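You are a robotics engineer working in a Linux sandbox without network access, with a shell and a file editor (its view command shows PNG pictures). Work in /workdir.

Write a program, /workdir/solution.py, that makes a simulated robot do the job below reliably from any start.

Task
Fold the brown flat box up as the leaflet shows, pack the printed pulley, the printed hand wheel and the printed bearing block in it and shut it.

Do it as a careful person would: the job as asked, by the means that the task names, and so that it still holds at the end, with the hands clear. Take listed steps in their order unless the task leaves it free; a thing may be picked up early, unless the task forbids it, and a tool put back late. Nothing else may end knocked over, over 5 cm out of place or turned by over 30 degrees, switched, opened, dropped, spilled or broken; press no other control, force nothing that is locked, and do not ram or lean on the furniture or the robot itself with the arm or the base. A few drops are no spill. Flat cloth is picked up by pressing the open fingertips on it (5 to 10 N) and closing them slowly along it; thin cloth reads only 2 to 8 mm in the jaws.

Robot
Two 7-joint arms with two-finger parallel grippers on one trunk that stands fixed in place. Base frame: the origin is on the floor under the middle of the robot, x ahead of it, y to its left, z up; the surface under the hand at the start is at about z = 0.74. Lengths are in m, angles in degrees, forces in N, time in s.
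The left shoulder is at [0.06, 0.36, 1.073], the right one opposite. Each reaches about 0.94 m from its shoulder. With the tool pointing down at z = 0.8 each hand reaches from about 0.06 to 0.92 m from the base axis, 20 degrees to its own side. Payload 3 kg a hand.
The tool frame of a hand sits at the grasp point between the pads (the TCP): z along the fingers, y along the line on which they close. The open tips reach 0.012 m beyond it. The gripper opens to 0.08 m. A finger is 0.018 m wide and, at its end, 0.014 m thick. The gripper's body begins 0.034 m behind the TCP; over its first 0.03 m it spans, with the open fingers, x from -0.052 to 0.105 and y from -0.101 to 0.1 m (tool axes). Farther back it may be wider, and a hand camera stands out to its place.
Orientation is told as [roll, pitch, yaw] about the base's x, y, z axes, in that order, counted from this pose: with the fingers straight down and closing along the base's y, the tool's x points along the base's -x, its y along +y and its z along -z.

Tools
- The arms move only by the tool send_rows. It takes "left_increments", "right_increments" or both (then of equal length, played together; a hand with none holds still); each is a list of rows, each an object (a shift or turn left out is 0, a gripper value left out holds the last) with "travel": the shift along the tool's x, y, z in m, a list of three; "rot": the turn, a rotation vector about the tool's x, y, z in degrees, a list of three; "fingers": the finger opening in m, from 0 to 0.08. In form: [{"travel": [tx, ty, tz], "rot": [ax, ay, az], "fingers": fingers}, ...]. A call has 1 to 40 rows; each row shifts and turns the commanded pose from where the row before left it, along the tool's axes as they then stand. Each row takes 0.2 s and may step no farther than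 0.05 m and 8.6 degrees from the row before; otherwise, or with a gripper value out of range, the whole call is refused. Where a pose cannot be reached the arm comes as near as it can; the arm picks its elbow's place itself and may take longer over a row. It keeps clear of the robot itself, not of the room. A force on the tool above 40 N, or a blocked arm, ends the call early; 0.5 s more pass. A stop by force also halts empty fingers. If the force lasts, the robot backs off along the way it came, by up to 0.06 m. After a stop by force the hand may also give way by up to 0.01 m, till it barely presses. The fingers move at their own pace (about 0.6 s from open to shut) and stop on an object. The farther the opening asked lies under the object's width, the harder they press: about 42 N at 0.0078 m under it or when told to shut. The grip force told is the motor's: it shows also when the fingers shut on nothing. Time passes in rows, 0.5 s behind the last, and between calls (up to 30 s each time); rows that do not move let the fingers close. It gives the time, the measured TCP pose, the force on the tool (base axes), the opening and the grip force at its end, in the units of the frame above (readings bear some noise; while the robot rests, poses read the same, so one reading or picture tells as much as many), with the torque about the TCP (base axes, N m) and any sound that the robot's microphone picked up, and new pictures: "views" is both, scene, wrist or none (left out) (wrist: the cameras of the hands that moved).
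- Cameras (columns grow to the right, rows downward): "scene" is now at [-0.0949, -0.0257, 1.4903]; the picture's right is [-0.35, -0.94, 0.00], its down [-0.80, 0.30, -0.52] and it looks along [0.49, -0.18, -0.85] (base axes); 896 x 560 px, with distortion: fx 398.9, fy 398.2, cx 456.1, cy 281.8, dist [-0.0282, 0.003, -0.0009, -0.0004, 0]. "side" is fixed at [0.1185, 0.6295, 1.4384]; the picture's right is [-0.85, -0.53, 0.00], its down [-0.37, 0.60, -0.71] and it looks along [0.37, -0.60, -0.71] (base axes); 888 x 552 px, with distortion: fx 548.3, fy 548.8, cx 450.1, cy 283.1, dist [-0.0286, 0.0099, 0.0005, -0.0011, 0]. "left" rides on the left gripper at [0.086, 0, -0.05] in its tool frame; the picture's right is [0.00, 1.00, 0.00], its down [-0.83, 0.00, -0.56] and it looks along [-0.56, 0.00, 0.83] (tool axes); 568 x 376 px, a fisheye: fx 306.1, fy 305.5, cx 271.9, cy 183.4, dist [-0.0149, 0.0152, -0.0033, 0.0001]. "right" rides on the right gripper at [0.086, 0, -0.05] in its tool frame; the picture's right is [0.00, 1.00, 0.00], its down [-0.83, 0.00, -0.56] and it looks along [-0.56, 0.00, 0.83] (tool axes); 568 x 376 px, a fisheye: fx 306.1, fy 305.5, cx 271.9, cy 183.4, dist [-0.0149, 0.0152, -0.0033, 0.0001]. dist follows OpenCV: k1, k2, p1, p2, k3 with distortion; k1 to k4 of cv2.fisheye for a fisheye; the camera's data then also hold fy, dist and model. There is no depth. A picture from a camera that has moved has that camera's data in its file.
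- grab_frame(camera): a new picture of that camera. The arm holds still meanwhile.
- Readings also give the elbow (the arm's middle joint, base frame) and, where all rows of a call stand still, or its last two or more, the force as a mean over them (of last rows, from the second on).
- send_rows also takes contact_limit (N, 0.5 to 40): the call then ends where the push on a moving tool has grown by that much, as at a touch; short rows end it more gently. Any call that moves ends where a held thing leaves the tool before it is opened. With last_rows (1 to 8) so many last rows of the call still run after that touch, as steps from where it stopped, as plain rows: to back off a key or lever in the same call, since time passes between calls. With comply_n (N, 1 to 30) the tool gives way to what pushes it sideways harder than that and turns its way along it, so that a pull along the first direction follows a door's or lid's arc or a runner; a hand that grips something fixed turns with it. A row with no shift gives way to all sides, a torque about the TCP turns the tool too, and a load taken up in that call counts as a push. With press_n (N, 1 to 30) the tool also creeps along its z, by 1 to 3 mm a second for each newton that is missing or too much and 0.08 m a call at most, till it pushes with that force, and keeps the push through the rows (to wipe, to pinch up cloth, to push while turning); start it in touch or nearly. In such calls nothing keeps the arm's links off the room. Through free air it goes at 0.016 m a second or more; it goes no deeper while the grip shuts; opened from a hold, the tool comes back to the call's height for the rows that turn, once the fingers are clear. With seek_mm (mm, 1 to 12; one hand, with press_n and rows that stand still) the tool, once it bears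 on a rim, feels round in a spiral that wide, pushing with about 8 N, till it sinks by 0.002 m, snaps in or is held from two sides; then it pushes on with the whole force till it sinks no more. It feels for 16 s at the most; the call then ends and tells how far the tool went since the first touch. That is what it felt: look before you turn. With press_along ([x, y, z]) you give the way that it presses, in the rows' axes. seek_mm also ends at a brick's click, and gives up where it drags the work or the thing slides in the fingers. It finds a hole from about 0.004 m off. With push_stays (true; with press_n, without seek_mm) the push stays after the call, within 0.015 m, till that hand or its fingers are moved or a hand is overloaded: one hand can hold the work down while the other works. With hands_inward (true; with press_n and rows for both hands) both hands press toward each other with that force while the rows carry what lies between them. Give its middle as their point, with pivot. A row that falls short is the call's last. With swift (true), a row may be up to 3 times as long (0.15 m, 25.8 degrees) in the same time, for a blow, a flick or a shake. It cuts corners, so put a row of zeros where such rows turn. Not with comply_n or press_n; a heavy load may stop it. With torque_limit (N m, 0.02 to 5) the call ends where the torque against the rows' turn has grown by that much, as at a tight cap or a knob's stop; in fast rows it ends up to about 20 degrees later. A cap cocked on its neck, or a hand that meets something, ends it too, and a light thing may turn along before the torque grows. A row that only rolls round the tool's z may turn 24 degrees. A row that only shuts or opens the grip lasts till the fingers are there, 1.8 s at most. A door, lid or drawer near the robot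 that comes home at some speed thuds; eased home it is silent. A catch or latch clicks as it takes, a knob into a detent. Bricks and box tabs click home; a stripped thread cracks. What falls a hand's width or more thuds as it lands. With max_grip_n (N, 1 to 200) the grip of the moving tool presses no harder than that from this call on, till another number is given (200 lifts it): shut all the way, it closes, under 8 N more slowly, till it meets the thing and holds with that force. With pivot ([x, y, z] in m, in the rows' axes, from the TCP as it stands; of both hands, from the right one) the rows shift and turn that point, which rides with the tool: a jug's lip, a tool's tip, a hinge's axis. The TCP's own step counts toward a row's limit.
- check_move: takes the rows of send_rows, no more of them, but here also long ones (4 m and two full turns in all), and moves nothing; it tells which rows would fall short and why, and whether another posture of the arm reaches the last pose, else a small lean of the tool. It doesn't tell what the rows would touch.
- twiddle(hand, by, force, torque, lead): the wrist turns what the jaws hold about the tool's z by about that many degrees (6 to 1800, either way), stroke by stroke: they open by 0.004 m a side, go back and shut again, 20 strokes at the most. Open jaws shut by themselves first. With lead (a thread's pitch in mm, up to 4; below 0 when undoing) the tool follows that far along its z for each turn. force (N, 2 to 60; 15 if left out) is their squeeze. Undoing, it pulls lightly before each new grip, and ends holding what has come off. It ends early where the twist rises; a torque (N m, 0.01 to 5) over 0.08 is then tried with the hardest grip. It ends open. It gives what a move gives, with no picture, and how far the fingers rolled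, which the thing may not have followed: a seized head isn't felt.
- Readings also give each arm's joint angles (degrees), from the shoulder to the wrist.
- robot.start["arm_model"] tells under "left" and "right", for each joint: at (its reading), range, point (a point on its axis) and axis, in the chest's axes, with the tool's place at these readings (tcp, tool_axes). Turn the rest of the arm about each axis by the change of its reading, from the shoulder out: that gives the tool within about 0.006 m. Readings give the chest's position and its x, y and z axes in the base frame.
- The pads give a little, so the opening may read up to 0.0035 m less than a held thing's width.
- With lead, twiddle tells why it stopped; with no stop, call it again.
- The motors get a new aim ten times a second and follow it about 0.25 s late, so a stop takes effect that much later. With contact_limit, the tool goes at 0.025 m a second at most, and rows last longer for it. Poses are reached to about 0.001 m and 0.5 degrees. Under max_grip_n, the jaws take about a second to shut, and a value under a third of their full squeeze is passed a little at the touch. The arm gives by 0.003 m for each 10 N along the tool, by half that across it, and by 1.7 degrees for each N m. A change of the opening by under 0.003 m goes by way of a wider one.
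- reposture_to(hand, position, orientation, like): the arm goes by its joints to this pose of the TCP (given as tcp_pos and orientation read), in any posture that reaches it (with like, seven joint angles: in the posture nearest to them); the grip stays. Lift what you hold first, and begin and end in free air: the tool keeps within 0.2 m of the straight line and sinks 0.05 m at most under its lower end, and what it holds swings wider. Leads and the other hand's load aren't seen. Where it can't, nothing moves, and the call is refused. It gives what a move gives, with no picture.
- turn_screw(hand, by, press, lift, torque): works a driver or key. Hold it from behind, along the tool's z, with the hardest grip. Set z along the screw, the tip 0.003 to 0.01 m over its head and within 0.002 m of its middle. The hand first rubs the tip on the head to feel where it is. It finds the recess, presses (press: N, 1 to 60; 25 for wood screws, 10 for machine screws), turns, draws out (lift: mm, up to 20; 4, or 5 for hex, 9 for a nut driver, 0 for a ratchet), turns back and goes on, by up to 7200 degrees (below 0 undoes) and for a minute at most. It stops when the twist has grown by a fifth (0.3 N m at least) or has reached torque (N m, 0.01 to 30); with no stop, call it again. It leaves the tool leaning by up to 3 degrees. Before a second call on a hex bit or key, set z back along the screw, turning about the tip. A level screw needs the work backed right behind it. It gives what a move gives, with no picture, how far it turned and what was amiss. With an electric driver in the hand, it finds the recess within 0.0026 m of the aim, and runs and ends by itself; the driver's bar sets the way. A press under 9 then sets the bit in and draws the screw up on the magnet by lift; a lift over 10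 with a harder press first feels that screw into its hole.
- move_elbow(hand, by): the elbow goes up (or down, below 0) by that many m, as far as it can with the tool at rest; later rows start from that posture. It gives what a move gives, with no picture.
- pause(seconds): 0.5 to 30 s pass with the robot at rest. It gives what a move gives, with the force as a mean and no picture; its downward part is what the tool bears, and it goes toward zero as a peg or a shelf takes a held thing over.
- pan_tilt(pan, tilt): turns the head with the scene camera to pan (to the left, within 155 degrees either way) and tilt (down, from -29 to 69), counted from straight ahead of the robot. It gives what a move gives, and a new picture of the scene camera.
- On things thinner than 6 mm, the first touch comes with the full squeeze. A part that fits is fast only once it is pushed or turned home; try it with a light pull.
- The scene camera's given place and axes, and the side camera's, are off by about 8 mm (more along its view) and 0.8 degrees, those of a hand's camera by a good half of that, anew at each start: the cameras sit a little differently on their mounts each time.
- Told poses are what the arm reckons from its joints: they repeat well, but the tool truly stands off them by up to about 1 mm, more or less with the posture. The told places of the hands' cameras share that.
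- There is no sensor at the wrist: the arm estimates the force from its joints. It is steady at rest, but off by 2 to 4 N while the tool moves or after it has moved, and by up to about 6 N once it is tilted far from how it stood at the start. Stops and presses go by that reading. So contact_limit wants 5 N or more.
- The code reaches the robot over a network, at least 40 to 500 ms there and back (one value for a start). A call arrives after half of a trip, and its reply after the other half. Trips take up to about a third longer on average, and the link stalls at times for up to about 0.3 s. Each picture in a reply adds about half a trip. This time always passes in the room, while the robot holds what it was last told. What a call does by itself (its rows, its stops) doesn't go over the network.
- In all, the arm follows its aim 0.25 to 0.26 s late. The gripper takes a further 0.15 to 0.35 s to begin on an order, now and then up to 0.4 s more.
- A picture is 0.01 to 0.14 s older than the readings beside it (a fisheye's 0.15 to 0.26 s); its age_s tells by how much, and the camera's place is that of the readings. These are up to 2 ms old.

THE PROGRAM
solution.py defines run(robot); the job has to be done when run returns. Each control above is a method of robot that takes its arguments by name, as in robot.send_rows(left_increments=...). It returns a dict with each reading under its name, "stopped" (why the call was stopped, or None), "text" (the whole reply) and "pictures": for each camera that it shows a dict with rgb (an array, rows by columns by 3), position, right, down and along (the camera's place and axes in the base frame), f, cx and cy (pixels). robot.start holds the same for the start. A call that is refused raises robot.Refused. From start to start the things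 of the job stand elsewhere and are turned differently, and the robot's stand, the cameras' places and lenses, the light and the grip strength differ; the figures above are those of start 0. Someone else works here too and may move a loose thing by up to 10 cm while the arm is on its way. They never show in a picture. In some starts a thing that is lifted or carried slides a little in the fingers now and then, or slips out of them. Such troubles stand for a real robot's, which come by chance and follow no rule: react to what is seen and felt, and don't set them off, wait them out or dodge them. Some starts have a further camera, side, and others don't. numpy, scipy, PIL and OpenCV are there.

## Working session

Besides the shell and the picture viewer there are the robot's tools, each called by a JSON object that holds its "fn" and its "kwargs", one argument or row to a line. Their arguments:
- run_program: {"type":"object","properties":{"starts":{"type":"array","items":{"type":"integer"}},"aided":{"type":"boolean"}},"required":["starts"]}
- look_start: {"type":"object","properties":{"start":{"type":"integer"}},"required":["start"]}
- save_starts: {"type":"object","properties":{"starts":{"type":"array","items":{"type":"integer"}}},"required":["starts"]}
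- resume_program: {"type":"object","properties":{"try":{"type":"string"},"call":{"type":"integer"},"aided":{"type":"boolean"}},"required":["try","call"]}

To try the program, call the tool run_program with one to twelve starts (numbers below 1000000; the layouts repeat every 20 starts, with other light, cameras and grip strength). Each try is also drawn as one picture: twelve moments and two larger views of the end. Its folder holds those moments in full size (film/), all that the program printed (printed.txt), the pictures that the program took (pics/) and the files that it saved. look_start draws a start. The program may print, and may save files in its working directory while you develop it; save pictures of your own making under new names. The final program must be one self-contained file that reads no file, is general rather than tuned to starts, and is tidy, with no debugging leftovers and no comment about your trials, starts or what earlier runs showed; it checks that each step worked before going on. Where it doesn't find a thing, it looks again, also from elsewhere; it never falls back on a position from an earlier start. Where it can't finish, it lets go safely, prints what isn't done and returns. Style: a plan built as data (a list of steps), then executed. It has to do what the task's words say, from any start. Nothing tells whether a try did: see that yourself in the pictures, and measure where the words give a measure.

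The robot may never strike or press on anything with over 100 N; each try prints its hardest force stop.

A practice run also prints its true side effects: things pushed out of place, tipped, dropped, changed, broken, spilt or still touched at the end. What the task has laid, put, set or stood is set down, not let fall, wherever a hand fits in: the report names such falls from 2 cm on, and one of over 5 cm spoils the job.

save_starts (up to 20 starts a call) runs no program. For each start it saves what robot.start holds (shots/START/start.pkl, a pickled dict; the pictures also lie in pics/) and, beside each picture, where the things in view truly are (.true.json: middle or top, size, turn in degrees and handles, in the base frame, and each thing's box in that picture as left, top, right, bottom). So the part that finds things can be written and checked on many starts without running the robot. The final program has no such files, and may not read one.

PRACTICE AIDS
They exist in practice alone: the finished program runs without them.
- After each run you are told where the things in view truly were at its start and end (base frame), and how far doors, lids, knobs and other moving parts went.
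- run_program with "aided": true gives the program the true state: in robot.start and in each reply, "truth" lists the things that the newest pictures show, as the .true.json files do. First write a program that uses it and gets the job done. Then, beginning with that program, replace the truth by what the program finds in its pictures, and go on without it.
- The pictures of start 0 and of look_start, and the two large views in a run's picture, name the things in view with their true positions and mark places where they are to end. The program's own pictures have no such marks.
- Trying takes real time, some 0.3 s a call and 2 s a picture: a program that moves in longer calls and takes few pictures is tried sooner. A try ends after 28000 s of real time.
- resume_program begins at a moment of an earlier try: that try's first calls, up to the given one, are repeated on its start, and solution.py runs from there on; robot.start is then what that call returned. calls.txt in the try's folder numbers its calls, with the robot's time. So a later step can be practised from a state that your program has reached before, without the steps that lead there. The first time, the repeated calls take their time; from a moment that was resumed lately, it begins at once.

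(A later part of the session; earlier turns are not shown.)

```bash
cd /workdir && cat dev/core.py
```

```text
"""Folds a flat mailer box up with two arms, packs three printed parts in it and shuts it."""
from collections import namedtuple

import cv2
import numpy as np
from scipy.spatial.transform import Rotation

HANDS = ('left', 'right')
TOOL_DOWN = np.diag([-1.0, 1.0, -1.0])
TIP_AHEAD = 0.012           # finger ends beyond the TCP
FINGER_Y = 0.0135           # pad to the outer face of a finger's end
FINGER_X = 0.009            # half a finger's width
TABLE_Z = 0.74
SHOULDER = {'left': np.array([0.06, 0.36]), 'right': np.array([0.06, -0.36])}


class Trouble(Exception):
    """A step did not come out as it should."""


def sind(a):
    return np.sin(np.radians(a))


def cosd(a):
    return np.cos(np.radians(a))


def turn2(a):
    return np.array([[cosd(a), -sind(a)], [sind(a), cosd(a)]])


def wrap(a):
    return (a + 180.0) % 360.0 - 180.0


# ---------------------------------------------------------------- poses
# A pose is [x, y, z, yaw, lean_x, lean_y, jaws]: the middle of the finger ends, the turn about the
# vertical, the way the wrist leans (degrees) and the opening.

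def pose(x, y, z, yaw, lean=(0, 0), jaws=0.0):
    return np.array([x, y, z, yaw, lean[0], lean[1], jaws], float)


def axes_of(p):
    lean = Rotation.from_rotvec(np.radians([-p[5], p[4], 0.0]))
    return (lean * Rotation.from_euler('z', p[3], degrees=True)).as_matrix() @ TOOL_DOWN


def corner_drop(p):
    """How far the lowest corner of the fingers lies under their middle."""
    R = axes_of(p)
    return FINGER_X * abs(R[2, 0]) + (FINGER_Y + p[6] / 2) * abs(R[2, 1])


def raised(p, dz):
    return p + np.array([0, 0, dz, 0, 0, 0, 0])


def changed(p, **parts):
    q = np.array(p, float)
    for name, value in parts.items():
        q[dict(x=0, y=1, z=2, yaw=3, lean=slice(4, 6), jaws=6)[name]] = value
    return q


class Frame:
    """A place and a turn on the table."""

    def __init__(self, x, y, yaw):
        self.xy, self.yaw = np.array([x, y], float), float(yaw)

    def point(self, xy):
        return self.xy + np.asarray(xy, float) @ turn2(self.yaw).T

    def local(self, xy):
        return (np.asarray(xy, float) - self.xy) @ turn2(self.yaw)

    def out(self, p):
        return np.r_[self.point(p[:2]), p[2] + TABLE_Z, p[3] + self.yaw, turn2(self.yaw) @ p[4:6], p[6]]

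    def into(self, p):
        return np.r_[self.local(p[:2]), p[2] - TABLE_Z, p[3] - self.yaw, p[4:6] @ turn2(self.yaw), p[6]]


class Arms:
    """Moves both hands along lists of poses and keeps track of what they were told."""

    def __init__(self, robot):
        self.robot, self.last, self.clicks = robot, robot.start, 0
        self.aim = {hand: pose(0, 0, 0, 0, jaws=self.last[hand + '_gripper_width']) for hand in HANDS}
        for hand in HANDS:
            self.aim[hand][3] = {'left': -75, 'right': 90}[hand]
            self.settle(hand)

    def measured(self, hand):
        Q = Rotation.from_euler('xyz', self.last[hand + '_orientation'], degrees=True).as_matrix()
        up = Q[:, 2]
        slant = np.hypot(up[0], up[1])
        lean = up[:2] / max(slant, 1e-9) * np.degrees(np.arctan2(slant, up[2]))
        Z = Rotation.from_rotvec(np.radians([lean[1], -lean[0], 0.0])).as_matrix() @ Q
        yaw = self.aim[hand][3] + wrap(np.degrees(np.arctan2(Z[1, 0], Z[0, 0])) - self.aim[hand][3])
        return np.r_[np.array(self.last[hand + '_tcp_pos']) - TIP_AHEAD * up, yaw, lean, self.width(hand)]

    def width(self, hand):
        return self.last[hand + '_gripper_width']

    def force(self, hand):
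        return np.array(self.last[hand + '_ft_force'])

    def give(self, hand, force):
        """How far the arm yields to a force on the tool."""
        radial = self.aim[hand][:2] - SHOULDER[hand]
        radial /= np.linalg.norm(radial)
        along, up = force[:2] @ radial, force[2]
        return 1e-3 * np.r_[0.33 * force[:2] + radial * (0.13 * along + 0.17 * up), 0.39 * up + 0.17 * along]

    def settle(self, hand):
        """Takes the measured pose as the commanded one."""
        self.aim[hand] = changed(self.measured(hand), jaws=self.aim[hand][6])

    def rows(self, hand, poses, step, turn):
        rows, now = [], self.aim[hand]
        for goal in poses:
            count = 1
            while True:
                way = [now + (goal - now) * k / count for k in range(count + 1)]
                axes = [axes_of(p) for p in way]
                tcps = [p[:3] - TIP_AHEAD * R[:, 2] for p, R in zip(way, axes)]
                shifts = [R.T @ (b - a) for R, a, b in zip(axes, tcps, tcps[1:])]
                turns = [Rotation.from_matrix(A.T @ B).as_rotvec(degrees=True) for A, B in zip(axes, axes[1:])]
                over = max(np.linalg.norm(shifts, axis=1).max() / step, np.linalg.norm(turns, axis=1).max() / turn,
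                           abs(goal[3] - now[3]) / count / turn)
                if over <= 1.001:
                    break
                count = max(count + 1, int(count * over))
            for shift, rot in zip(shifts, turns):
                rows.append({'travel': shift.tolist(), 'rot': rot.tolist(), 'fingers': float(np.clip(goal[6], 0, 0.08))})
            now = goal
        self.aim[hand] = np.array(now, float)
        return rows

    def move(self, ways, step=0.04, turn=8.0, **options):
        """Plays {hand: [poses]}; tells why it stopped, or None."""
        rows = {hand: self.rows(hand, poses, step, turn) for hand, poses in ways.items()}
        count = max(map(len, rows.values()))
        for first in range(0, count, 40):
            part = {hand + '_increments': (r + [{}] * (count - len(r)))[first:first + 40] for hand, r in rows.items()}
            self.last = self.robot.send_rows(**part, **options)
            self.clicks += str(self.last.get('heard')).count('click')
            if self.last['stopped']:
                for hand in rows if 'contact_limit' in options and '40 N' not in self.last['stopped'] else HANDS:
                    self.settle(hand)
                break
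        return self.last['stopped']

    def reposture(self, hand, goal, like):
        """Goes to a pose by the joints, in the posture nearest to the given one."""
        R = axes_of(goal)
        angles = Rotation.from_matrix(R @ TOOL_DOWN).as_euler('xyz', degrees=True)
        self.last = self.robot.reposture_to(hand=hand, position=(goal[:3] - TIP_AHEAD * R[:, 2]).tolist(),
                                            orientation=angles.tolist(), like=list(like))
        self.aim[hand] = changed(goal, jaws=self.aim[hand][6])
        self.settle(hand)

    def joints(self, hand):
        return np.array(self.last[hand + '_joint angles'])

    def pause(self, seconds):
        self.last = self.robot.pause(seconds=seconds)
```

```bash
cd /workdir && cat dev/vision.py
```

```text
# ---------------------------------------------------------------- the box
# Its own frame: the origin is the middle of its floor, y points to the lid's end, x away from the robot.

CARD = 0.003
WALL = 0.0525                               # height of the creases on top of the walls
SIDE_X, SIDE_Y, SIDE_L = 0.0866, 0.0883, 0.0514
END_Y, LID_Y, ROLL_Y = 0.0916, 0.1426, 0.1495
FRONT_L = 0.107                             # front wall, wall top and inner wall in a row
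WING_X, WING_L = 0.082, 0.043
FLAP_Y, FLAP_L = 0.3157, 0.0423
ACROSS, ALONG = {'near': -1, 'far': 1}, {'front': -1, 'back': 1}


def strip(half, y0, y1, half1=None):
    return [(-half, y0), (half, y0), (half1 or half, y1), (-(half1 or half), y1)]


def panel_table():
    """Name -> (parent, a point of the crease, outward direction, outline), all in the flat blank."""
    inner = [(0.0838, -ROLL_Y), (0.0812, -0.1988), (0.064, -0.1988), (0.063, -0.202), (0.031, -0.202), (0.030, -0.1988)]
    panels = {'floor': (None, None, None, strip(SIDE_X, -END_Y, END_Y)),
              'front': ('floor', (0, -END_Y), (0, -1), strip(0.084, -END_Y, -LID_Y)),
              'top': ('front', (0, -LID_Y), (0, -1), strip(0.084, -LID_Y, -ROLL_Y)),
              'inner': ('top', (0, -ROLL_Y), (0, -1), inner + [(-x, y) for x, y in inner[::-1]]),
              'back': ('floor', (0, END_Y), (0, 1), strip(0.084, END_Y, LID_Y)),
              'lid': ('back', (0, LID_Y), (0, 1), strip(0.083, LID_Y, FLAP_Y)),
              'flap': ('lid', (0, FLAP_Y), (0, 1), strip(0.0776, FLAP_Y, 0.3587, 0.0656))}
    side = [(SIDE_X, -SIDE_Y), (SIDE_X + SIDE_L, -SIDE_Y), (SIDE_X + SIDE_L, SIDE_Y), (SIDE_X, SIDE_Y)]
    wing = [(WING_X, 0.148), (0.0915, 0.152), (0.101, 0.1587), (0.110, 0.169), (0.1178, 0.1817), (WING_X + WING_L, 0.199),
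            (WING_X + WING_L, 0.293), (WING_X, 0.309)]
    for where, sx in ACROSS.items():
        panels[where + ' side'] = ('floor', (sx * SIDE_X, 0), (sx, 0), [(sx * x, y) for x, y in side])
        panels[where + ' wing'] = ('lid', (sx * WING_X, 0), (sx, 0), [(sx * x, y) for x, y in wing])
        for end, sy in ALONG.items():
            tip = 0.1476 - 0.0009 * sy
            ear = [(0.0895, SIDE_Y), (0.136, SIDE_Y), (0.136, 0.128), (0.126, tip), (0.0895, tip)]
            panels[f'{where} {end} ear'] = (where + ' side', (0, sy * SIDE_Y), (0, sy), [(sx * x, sy * y) for x, y in ear])
    return panels


PANELS = panel_table()


def along_outline(outline, gap=0.004):
    """Points on the two faces of a panel along its outline."""
    corners = np.array(outline + outline[:1], float)
    flat = np.vstack([np.linspace(a, b, max(1, round(np.linalg.norm(b - a) / gap)), endpoint=False)
                      for a, b in zip(corners, corners[1:])])
    return np.stack([np.c_[flat, np.full(len(flat), z)] for z in (0, CARD)])


RIMS = {name: along_outline(panel[3]) for name, panel in PANELS.items()}


def folded(box, angles):
    """The outlines of all panels in the base frame: name -> [face, point, xyz]."""
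    places, rims = {None: (Rotation.from_euler('z', box.yaw, degrees=True).as_matrix(), np.r_[box.xy, TABLE_Z])}, {}
    for name, (parent, crease, outward, _) in PANELS.items():
        R, t = places[parent]
        if angles.get(name):
            Q = Rotation.from_rotvec(np.array([outward[1], -outward[0], 0]) * angles[name], degrees=True).as_matrix()
            pivot = np.r_[crease, CARD / 2]
            R, t = R @ Q, t + R @ (pivot - Q @ pivot)
        places[name] = R, t
        rims[name] = RIMS[name] @ R.T + t
    return rims


# ---------------------------------------------------------------- pictures

MOUNT_SPREAD = {'scene': np.r_[0.008, 0.008, 0.014, np.radians([0.8] * 3)],
                'right': np.r_[[0.005] * 3, np.radians([0.5] * 3)]}


class Picture:
    """A picture with its camera. Colours are told against the table's, which takes the light's cast out."""

    def __init__(self, camera, data, mounts, around):
        self.camera, self.data, self.mounts = camera, data, mounts
        self.shape = data['rgb'].shape[:2]
        light = np.log(cv2.GaussianBlur(data['rgb'].astype(np.float32), (0, 0), 0.6) + 4)
        self.colour = np.dstack([light[..., 0] - light[..., 2], light[..., 1] - light[..., 2], light[..., 1]])
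        near = self.flatten(self.colour, Grid(np.add(around, -0.3), np.add(around, 0.3), 0.006)).reshape(-1, 3)
        near = near[np.isfinite(near[:, 0])]
        if len(near) < 200:
            raise Trouble('the table is out of view')
        table = near[near[:, 0] < np.percentile(near[:, 0], 25)]
        for _ in range(3):
            table = near[(np.abs(near - np.median(table, axis=0)) < [0.07, 0.05, 0.4]).all(axis=1)]
        self.colour -= np.median(table, axis=0)

    def project(self, points, mount=None):
        data, mount = self.data, self.mounts[self.camera] if mount is None else mount
        seen = (points - data['position']) @ np.array([data['right'], data['down'], data['along']]).T
        x, y, z = np.moveaxis((seen - mount[:3]) @ Rotation.from_rotvec(mount[3:]).as_matrix(), -1, 0)
        k = data['dist']
        if data['model'] == 'fisheye':
            r = np.hypot(x, y) + 1e-9
            t = np.minimum(np.arctan2(r, z), 1.5)
            scale = t * np.polyval([k[3], k[2], k[1], k[0], 1], t * t) / r
            u, v = x * scale, y * scale
        else:
            a, b = x / np.maximum(z, 0.05), y / np.maximum(z, 0.05)
            r2 = np.minimum(a * a + b * b, 4)
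            scale = np.polyval([k[4], k[1], k[0], 1], r2)
            u = a * scale + 2 * k[2] * a * b + k[3] * (r2 + 2 * a * a)
            v = b * scale + k[2] * (r2 + 2 * b * b) + 2 * k[3] * a * b
        return np.stack([data['f'] * u + data['cx'], data['fy'] * v + data['cy']], axis=-1)

    @staticmethod
    def sample(layer, pixels, outside=np.nan):
        pixels = pixels.astype(np.float32)
        return cv2.remap(layer, pixels[..., 0], pixels[..., 1], cv2.INTER_LINEAR, borderValue=(outside,) * 3)

    def flatten(self, layer, grid, z=0.0):
        """A layer of the picture as seen from straight above, on a level at this height."""
        return self.sample(layer, self.project(np.dstack([grid.xy, np.full(grid.xy.shape[:2], TABLE_Z + z)])))

    def cardness(self):
        """From -1 on the table to 1 on card; 0 on what is too gaudy for either."""
        warm, green = self.colour[..., 0], self.colour[..., 1]
        return np.clip(warm / 0.15 - 2.3, -1, 1) * (np.abs(green - 0.6 * warm) < 0.2) * (warm < 1.3)

    def card(self):
        warm, green = self.colour[..., 0], self.colour[..., 1]
        return ((np.abs(warm - 0.62) < 0.2) & (np.abs(green - 0.6 * warm) < 0.1)).astype(np.uint8)

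    def bare(self):
        warm, green, bright = np.moveaxis(cv2.GaussianBlur(self.colour, (0, 0), 1), -1, 0)
        return ((np.abs(warm) < 0.075) & (np.abs(green) < 0.06) & (np.abs(bright + 0.25) < 0.7)).astype(np.float32)

    def shade(self, part):
        """The pixels that have a part's colour."""
        warm, green = self.colour[..., 0], self.colour[..., 1]
        return {'teal': (warm < -0.2) & (green > -0.05), 'red': (warm - 1.65 * green > 0.42) & (green < 0.3),
                'yellow': (green > 0.62) & (warm > 0.8)}[part.colour].astype(np.float32)

    def cover(self, rims):
        """Where the panels hide the table."""
        mask = np.zeros(self.shape, np.uint8)
        for rim in rims.values():
            faces = np.round(self.project(rim) * 16).astype(np.int32)
            for outline in (faces[0], faces[1], faces.mean(axis=0).astype(np.int32)):
                cv2.fillPoly(mask, [outline], 1, shift=4)
        return mask.astype(np.float32)

    def edges(self, rims, search):
        """Measures the edge of the card wherever the model has one against the table.

        Gives the model's points (as indices), the outward directions, the measured places along these, and how
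        many points were tried."""
        points = np.concatenate(list(rims.values()), axis=1)
        ahead = np.concatenate([np.roll(rim, -1, axis=1) for rim in rims.values()], axis=1)
        faces = self.project(points)
        tangent = self.project(ahead[0]) - faces[0]
        length = np.linalg.norm(tangent, axis=1)
        index = np.tile(np.flatnonzero(length > 0.6), 2)
        tangent = tangent[index] / length[index, None]
        normal = tangent[:, ::-1] * [1, -1] * np.repeat([1, -1], len(index) // 2)[:, None]
        face = (((faces[1] - faces[0])[index] * normal).sum(axis=1) > 0).astype(int)
        pixel = faces[face, index]
        beyond = pixel[:, None] + normal[:, None] * np.array([1.8, 3.5, 6])[:, None]
        free = (self.sample(self.cover(rims), beyond, 1) < 0.25).all(axis=1)
        index, face, pixel, normal, tangent = (a[free] for a in (index, face, pixel, normal, tangent))
        if not len(index):
            return (face, index), normal, np.zeros(0), 0
        distance = np.linalg.norm(points[0].mean(axis=0) - self.data['position'])
        reach = max(2, round(search * self.data['f'] / distance))
        steps = np.arange(-2 * reach - 7, 2 * reach + 8) / 2
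        line = pixel[:, None] + normal[:, None] * steps[:, None]
        warm = np.mean([self.sample(self.colour[..., 0], line + tangent[:, None] * s) for s in (-1, 0, 1)], axis=0)
        windows = np.lib.stride_tricks.sliding_window_view(np.clip(np.nan_to_num(warm, nan=0.3), -0.1, 0.65), 15, axis=1)
        inside, outside = windows[..., :4].mean(axis=2), windows[..., -4:].mean(axis=2)
        best = (windows[..., :7].mean(axis=2) - windows[..., -7:].mean(axis=2)).argmax(axis=1)
        rows = np.arange(len(best))
        inside, outside, window = inside[rows, best], outside[rows, best], windows[rows, best]
        share = (window[:, 3:-3] - outside[:, None]) / np.maximum(inside - outside, 0.1)[:, None]
        offset = steps[best + 7] + (share.sum(axis=1) - 4.5) / 2
        good = (inside > 0.4) & (outside < 0.16) & (np.abs(offset) < reach + 1)
        return (face[good], index[good]), normal[good], ((pixel * normal).sum(axis=1) + offset)[good], len(good)


class Grid:
    """Squares on the table: rows run along x, columns along y."""

    def __init__(self, low, high, size):
        self.size = size
        self.x, self.y = (np.arange(a, b, size) for a, b in zip(low, high))
        self.xy = np.stack(np.meshgrid(self.x, self.y, indexing='ij'), axis=-1)

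    def read(self, layer, xy):
        """A layer's values at these places."""
        index = np.round((np.asarray(xy) - self.xy[0, 0]) / self.size).astype(int)
        return layer[tuple(np.moveaxis(np.clip(index, 0, np.array(layer.shape) - 1), -1, 0))]


def search_box(picture, angles):
    """Where on the whole table the box's shape covers the most card."""
    grid = Grid((-0.2, -0.8), (1.3, 1.0), 0.006)
    card = np.nan_to_num(picture.flatten(picture.cardness(), grid))
    half, best = 64, (-np.inf, None)
    for yaw in range(-180, 180, 4):
        shape = np.zeros((2 * half + 1,) * 2, np.uint8)
        for rim in folded(Frame(0, 0, yaw), angles).values():
            cv2.fillPoly(shape, [np.round(rim[0, :, 1::-1] / grid.size + half).astype(np.int32)], 1)
        weights = 2.0 * shape - cv2.dilate(shape, np.ones((7, 7), np.uint8))
        _, score, _, (column, row) = cv2.minMaxLoc(cv2.matchTemplate(card, weights.astype(np.float32), cv2.TM_CCORR))
        if score > best[0]:
            best = score, Frame(*grid.xy[row + half, column + half], yaw)
    return best[1]


def best_shape(pictures, box, angles, shapes):
    """Of these sets of angles, the one with which the box covers the most card and the least table; in doubt the first."""
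    cards = [picture.cardness() for picture in pictures]

    def score(rank):
        rims = folded(box, {**angles, **shapes[rank]})
        return sum((picture.cover(rims) * card).sum() for picture, card in zip(pictures, cards)) - 5 * rank

    return shapes[max(range(len(shapes)), key=score)]


def fit_box(pictures, box, angles, loose, calibrate=False, searches=(0.02, 0.012, 0.006, 0.003, 0.003)):
    """Fits the box's place and the angles in `loose` (name -> spread) to the edges of the card.

    With `calibrate` it also corrects the cameras' mounts. Gives the place, the angles and the share of the
    outline that was found where the fit has it."""
    cameras = sorted({picture.camera for picture in pictures}) if calibrate else []
    mounts = pictures[0].mounts
    values = np.concatenate([box.xy, [box.yaw], [angles.get(name, 0) for name in loose]] + [mounts[c] for c in cameras])
    prior = np.r_[values[:3 + len(loose)], np.zeros(6 * len(cameras))]
    spread = np.concatenate([[0.05, 0.05, 10], list(loose.values())] + [MOUNT_SPREAD[c] for c in cameras])

    def unpack(v):
        return Frame(*v[:3]), {**angles, **dict(zip(loose, v[3:]))}, {**mounts, **dict(zip(cameras, v[3 + len(loose):].reshape(-1, 6)))}

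    def misfit(v):
        place, bent, mount = unpack(v)
        points = np.concatenate(list(folded(place, bent).values()), axis=1)
        return np.concatenate([(picture.project(points[index], mount[picture.camera]) * normal).sum(axis=1) - edge
                               for picture, (index, normal, edge, _) in zip(pictures, found)])

    for search in searches:
        found = [picture.edges(folded(*unpack(values)[:2]), search) for picture in pictures]
        errors = misfit(values)
        slopes = np.stack([(misfit(values + 0.01 * step) - errors) / 0.01 for step in np.diag(spread)], axis=1)
        change = np.zeros(len(values))
        for scale in (4, 2, 1):
            weights = 0.3 / (1 + ((errors + slopes @ change) / (scale * (0.3 + 100 * search))) ** 2)
            change = -np.linalg.solve(slopes.T * weights @ slopes + np.eye(len(values)),
                                      slopes.T * weights @ errors + (values - prior) / spread)
        values = values + change * spread
        mounts.update(unpack(values)[2])
    share = (np.abs(misfit(values)) < 1.2).sum() / max(1, sum(f[3] for f in found))
    return *unpack(values)[:2], share


# ---------------------------------------------------------------- the table and the parts

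Part = namedtuple('Part', 'colour length width place')
PARTS = {'pulley': Part('teal', 0.048, 0.048, (-0.04, 0.026)),
         'hand wheel': Part('red', 0.05, 0.05, (0.04, 0.026)),
         'bearing block': Part('yellow', 0.064, 0.036, (0.0, -0.028))}
PART_H = 0.02
ROOM = Grid((-0.05, -0.7), (1.15, 0.9), 0.004)


def patches(mask):
    """The convex outlines of the patches in a mask."""
    mask = cv2.morphologyEx((mask > 0.5).astype(np.uint8), cv2.MORPH_CLOSE, np.ones((3, 3), np.uint8))
    return [cv2.convexHull(c) for c in cv2.findContours(mask, cv2.RETR_EXTERNAL, cv2.CHAIN_APPROX_SIMPLE)[0]]


def find_part(picture, part, grid, where=None):
    """A part's place, with x along its length: its outline is what its colour covers both at its foot and at its top."""
    shade, levels = picture.shade(part), []
    for z in (0.002, PART_H):
        level = np.zeros(grid.xy.shape[:2], np.uint8)
        for outline in patches(picture.flatten(shade, grid, z)):
            cv2.fillConvexPoly(level, outline, 1)
        levels.append(level)
    best, found = 0.8, None
    for outline in patches(levels[0] & levels[1]):
        corners = cv2.boxPoints(cv2.minAreaRect(outline))[:, ::-1] * grid.size + grid.xy[0, 0]
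        short, long = sorted((corners[1] - corners[0], corners[2] - corners[1]), key=np.linalg.norm)
        sizes = np.linalg.norm([long, short], axis=1) + grid.size
        misfit, middle = np.abs(np.log(sizes / (part.length, part.width))).max(), corners.mean(axis=0)
        if misfit < best and (where is None or ROOM.read(where, middle)):
            best, found = misfit, Frame(*middle, np.degrees(np.arctan2(long[1], long[0])))
    return found


class Table:
    """What the scene camera shows: the parts, and the table top as far as nothing but they and the box lie on it."""

    def __init__(self, scene, box, angles):
        hidden = cv2.dilate(scene.cover(folded(box, angles)), np.ones((9, 9), np.uint8))
        top = (scene.flatten(np.maximum(scene.bare(), hidden), ROOM) > 0.5).astype(np.uint8)
        labels = cv2.connectedComponents(cv2.morphologyEx(top, cv2.MORPH_OPEN, np.ones((3, 3), np.uint8)))[1]
        top = (labels == ROOM.read(labels, box.xy)).astype(np.uint8)
        near = cv2.dilate(top, np.ones((19, 19), np.uint8))
        places = {name: find_part(scene, part, ROOM, near) for name, part in PARTS.items()}
        self.parts = {name: place for name, place in places.items() if place}
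        for name in self.parts:
            blot = cv2.dilate(scene.shade(PARTS[name]), np.ones((11, 11), np.uint8))
            top |= (scene.flatten(blot, ROOM) > 0.5) & (np.linalg.norm(ROOM.xy - self.parts[name].xy, axis=2) < 0.07)
        self.top = cv2.morphologyEx(top, cv2.MORPH_CLOSE, np.ones((5, 5), np.uint8))

    def gap(self, points, but):
        """How near these points come to any part but one."""
        gaps = [np.linalg.norm(points - place.xy, axis=-1).min() - np.hypot(*outline_of(PARTS[name]).T).max()
                for name, place in self.parts.items() if name != but]
        return min(gaps + [1.0])


def outline_of(part):
    a = np.arange(0, 360, 30)
    disc = np.c_[cosd(a), sind(a)]
    return (disc if part.length == part.width else np.clip(2 * disc, -1, 1)) * (part.length / 2, part.width / 2)
```

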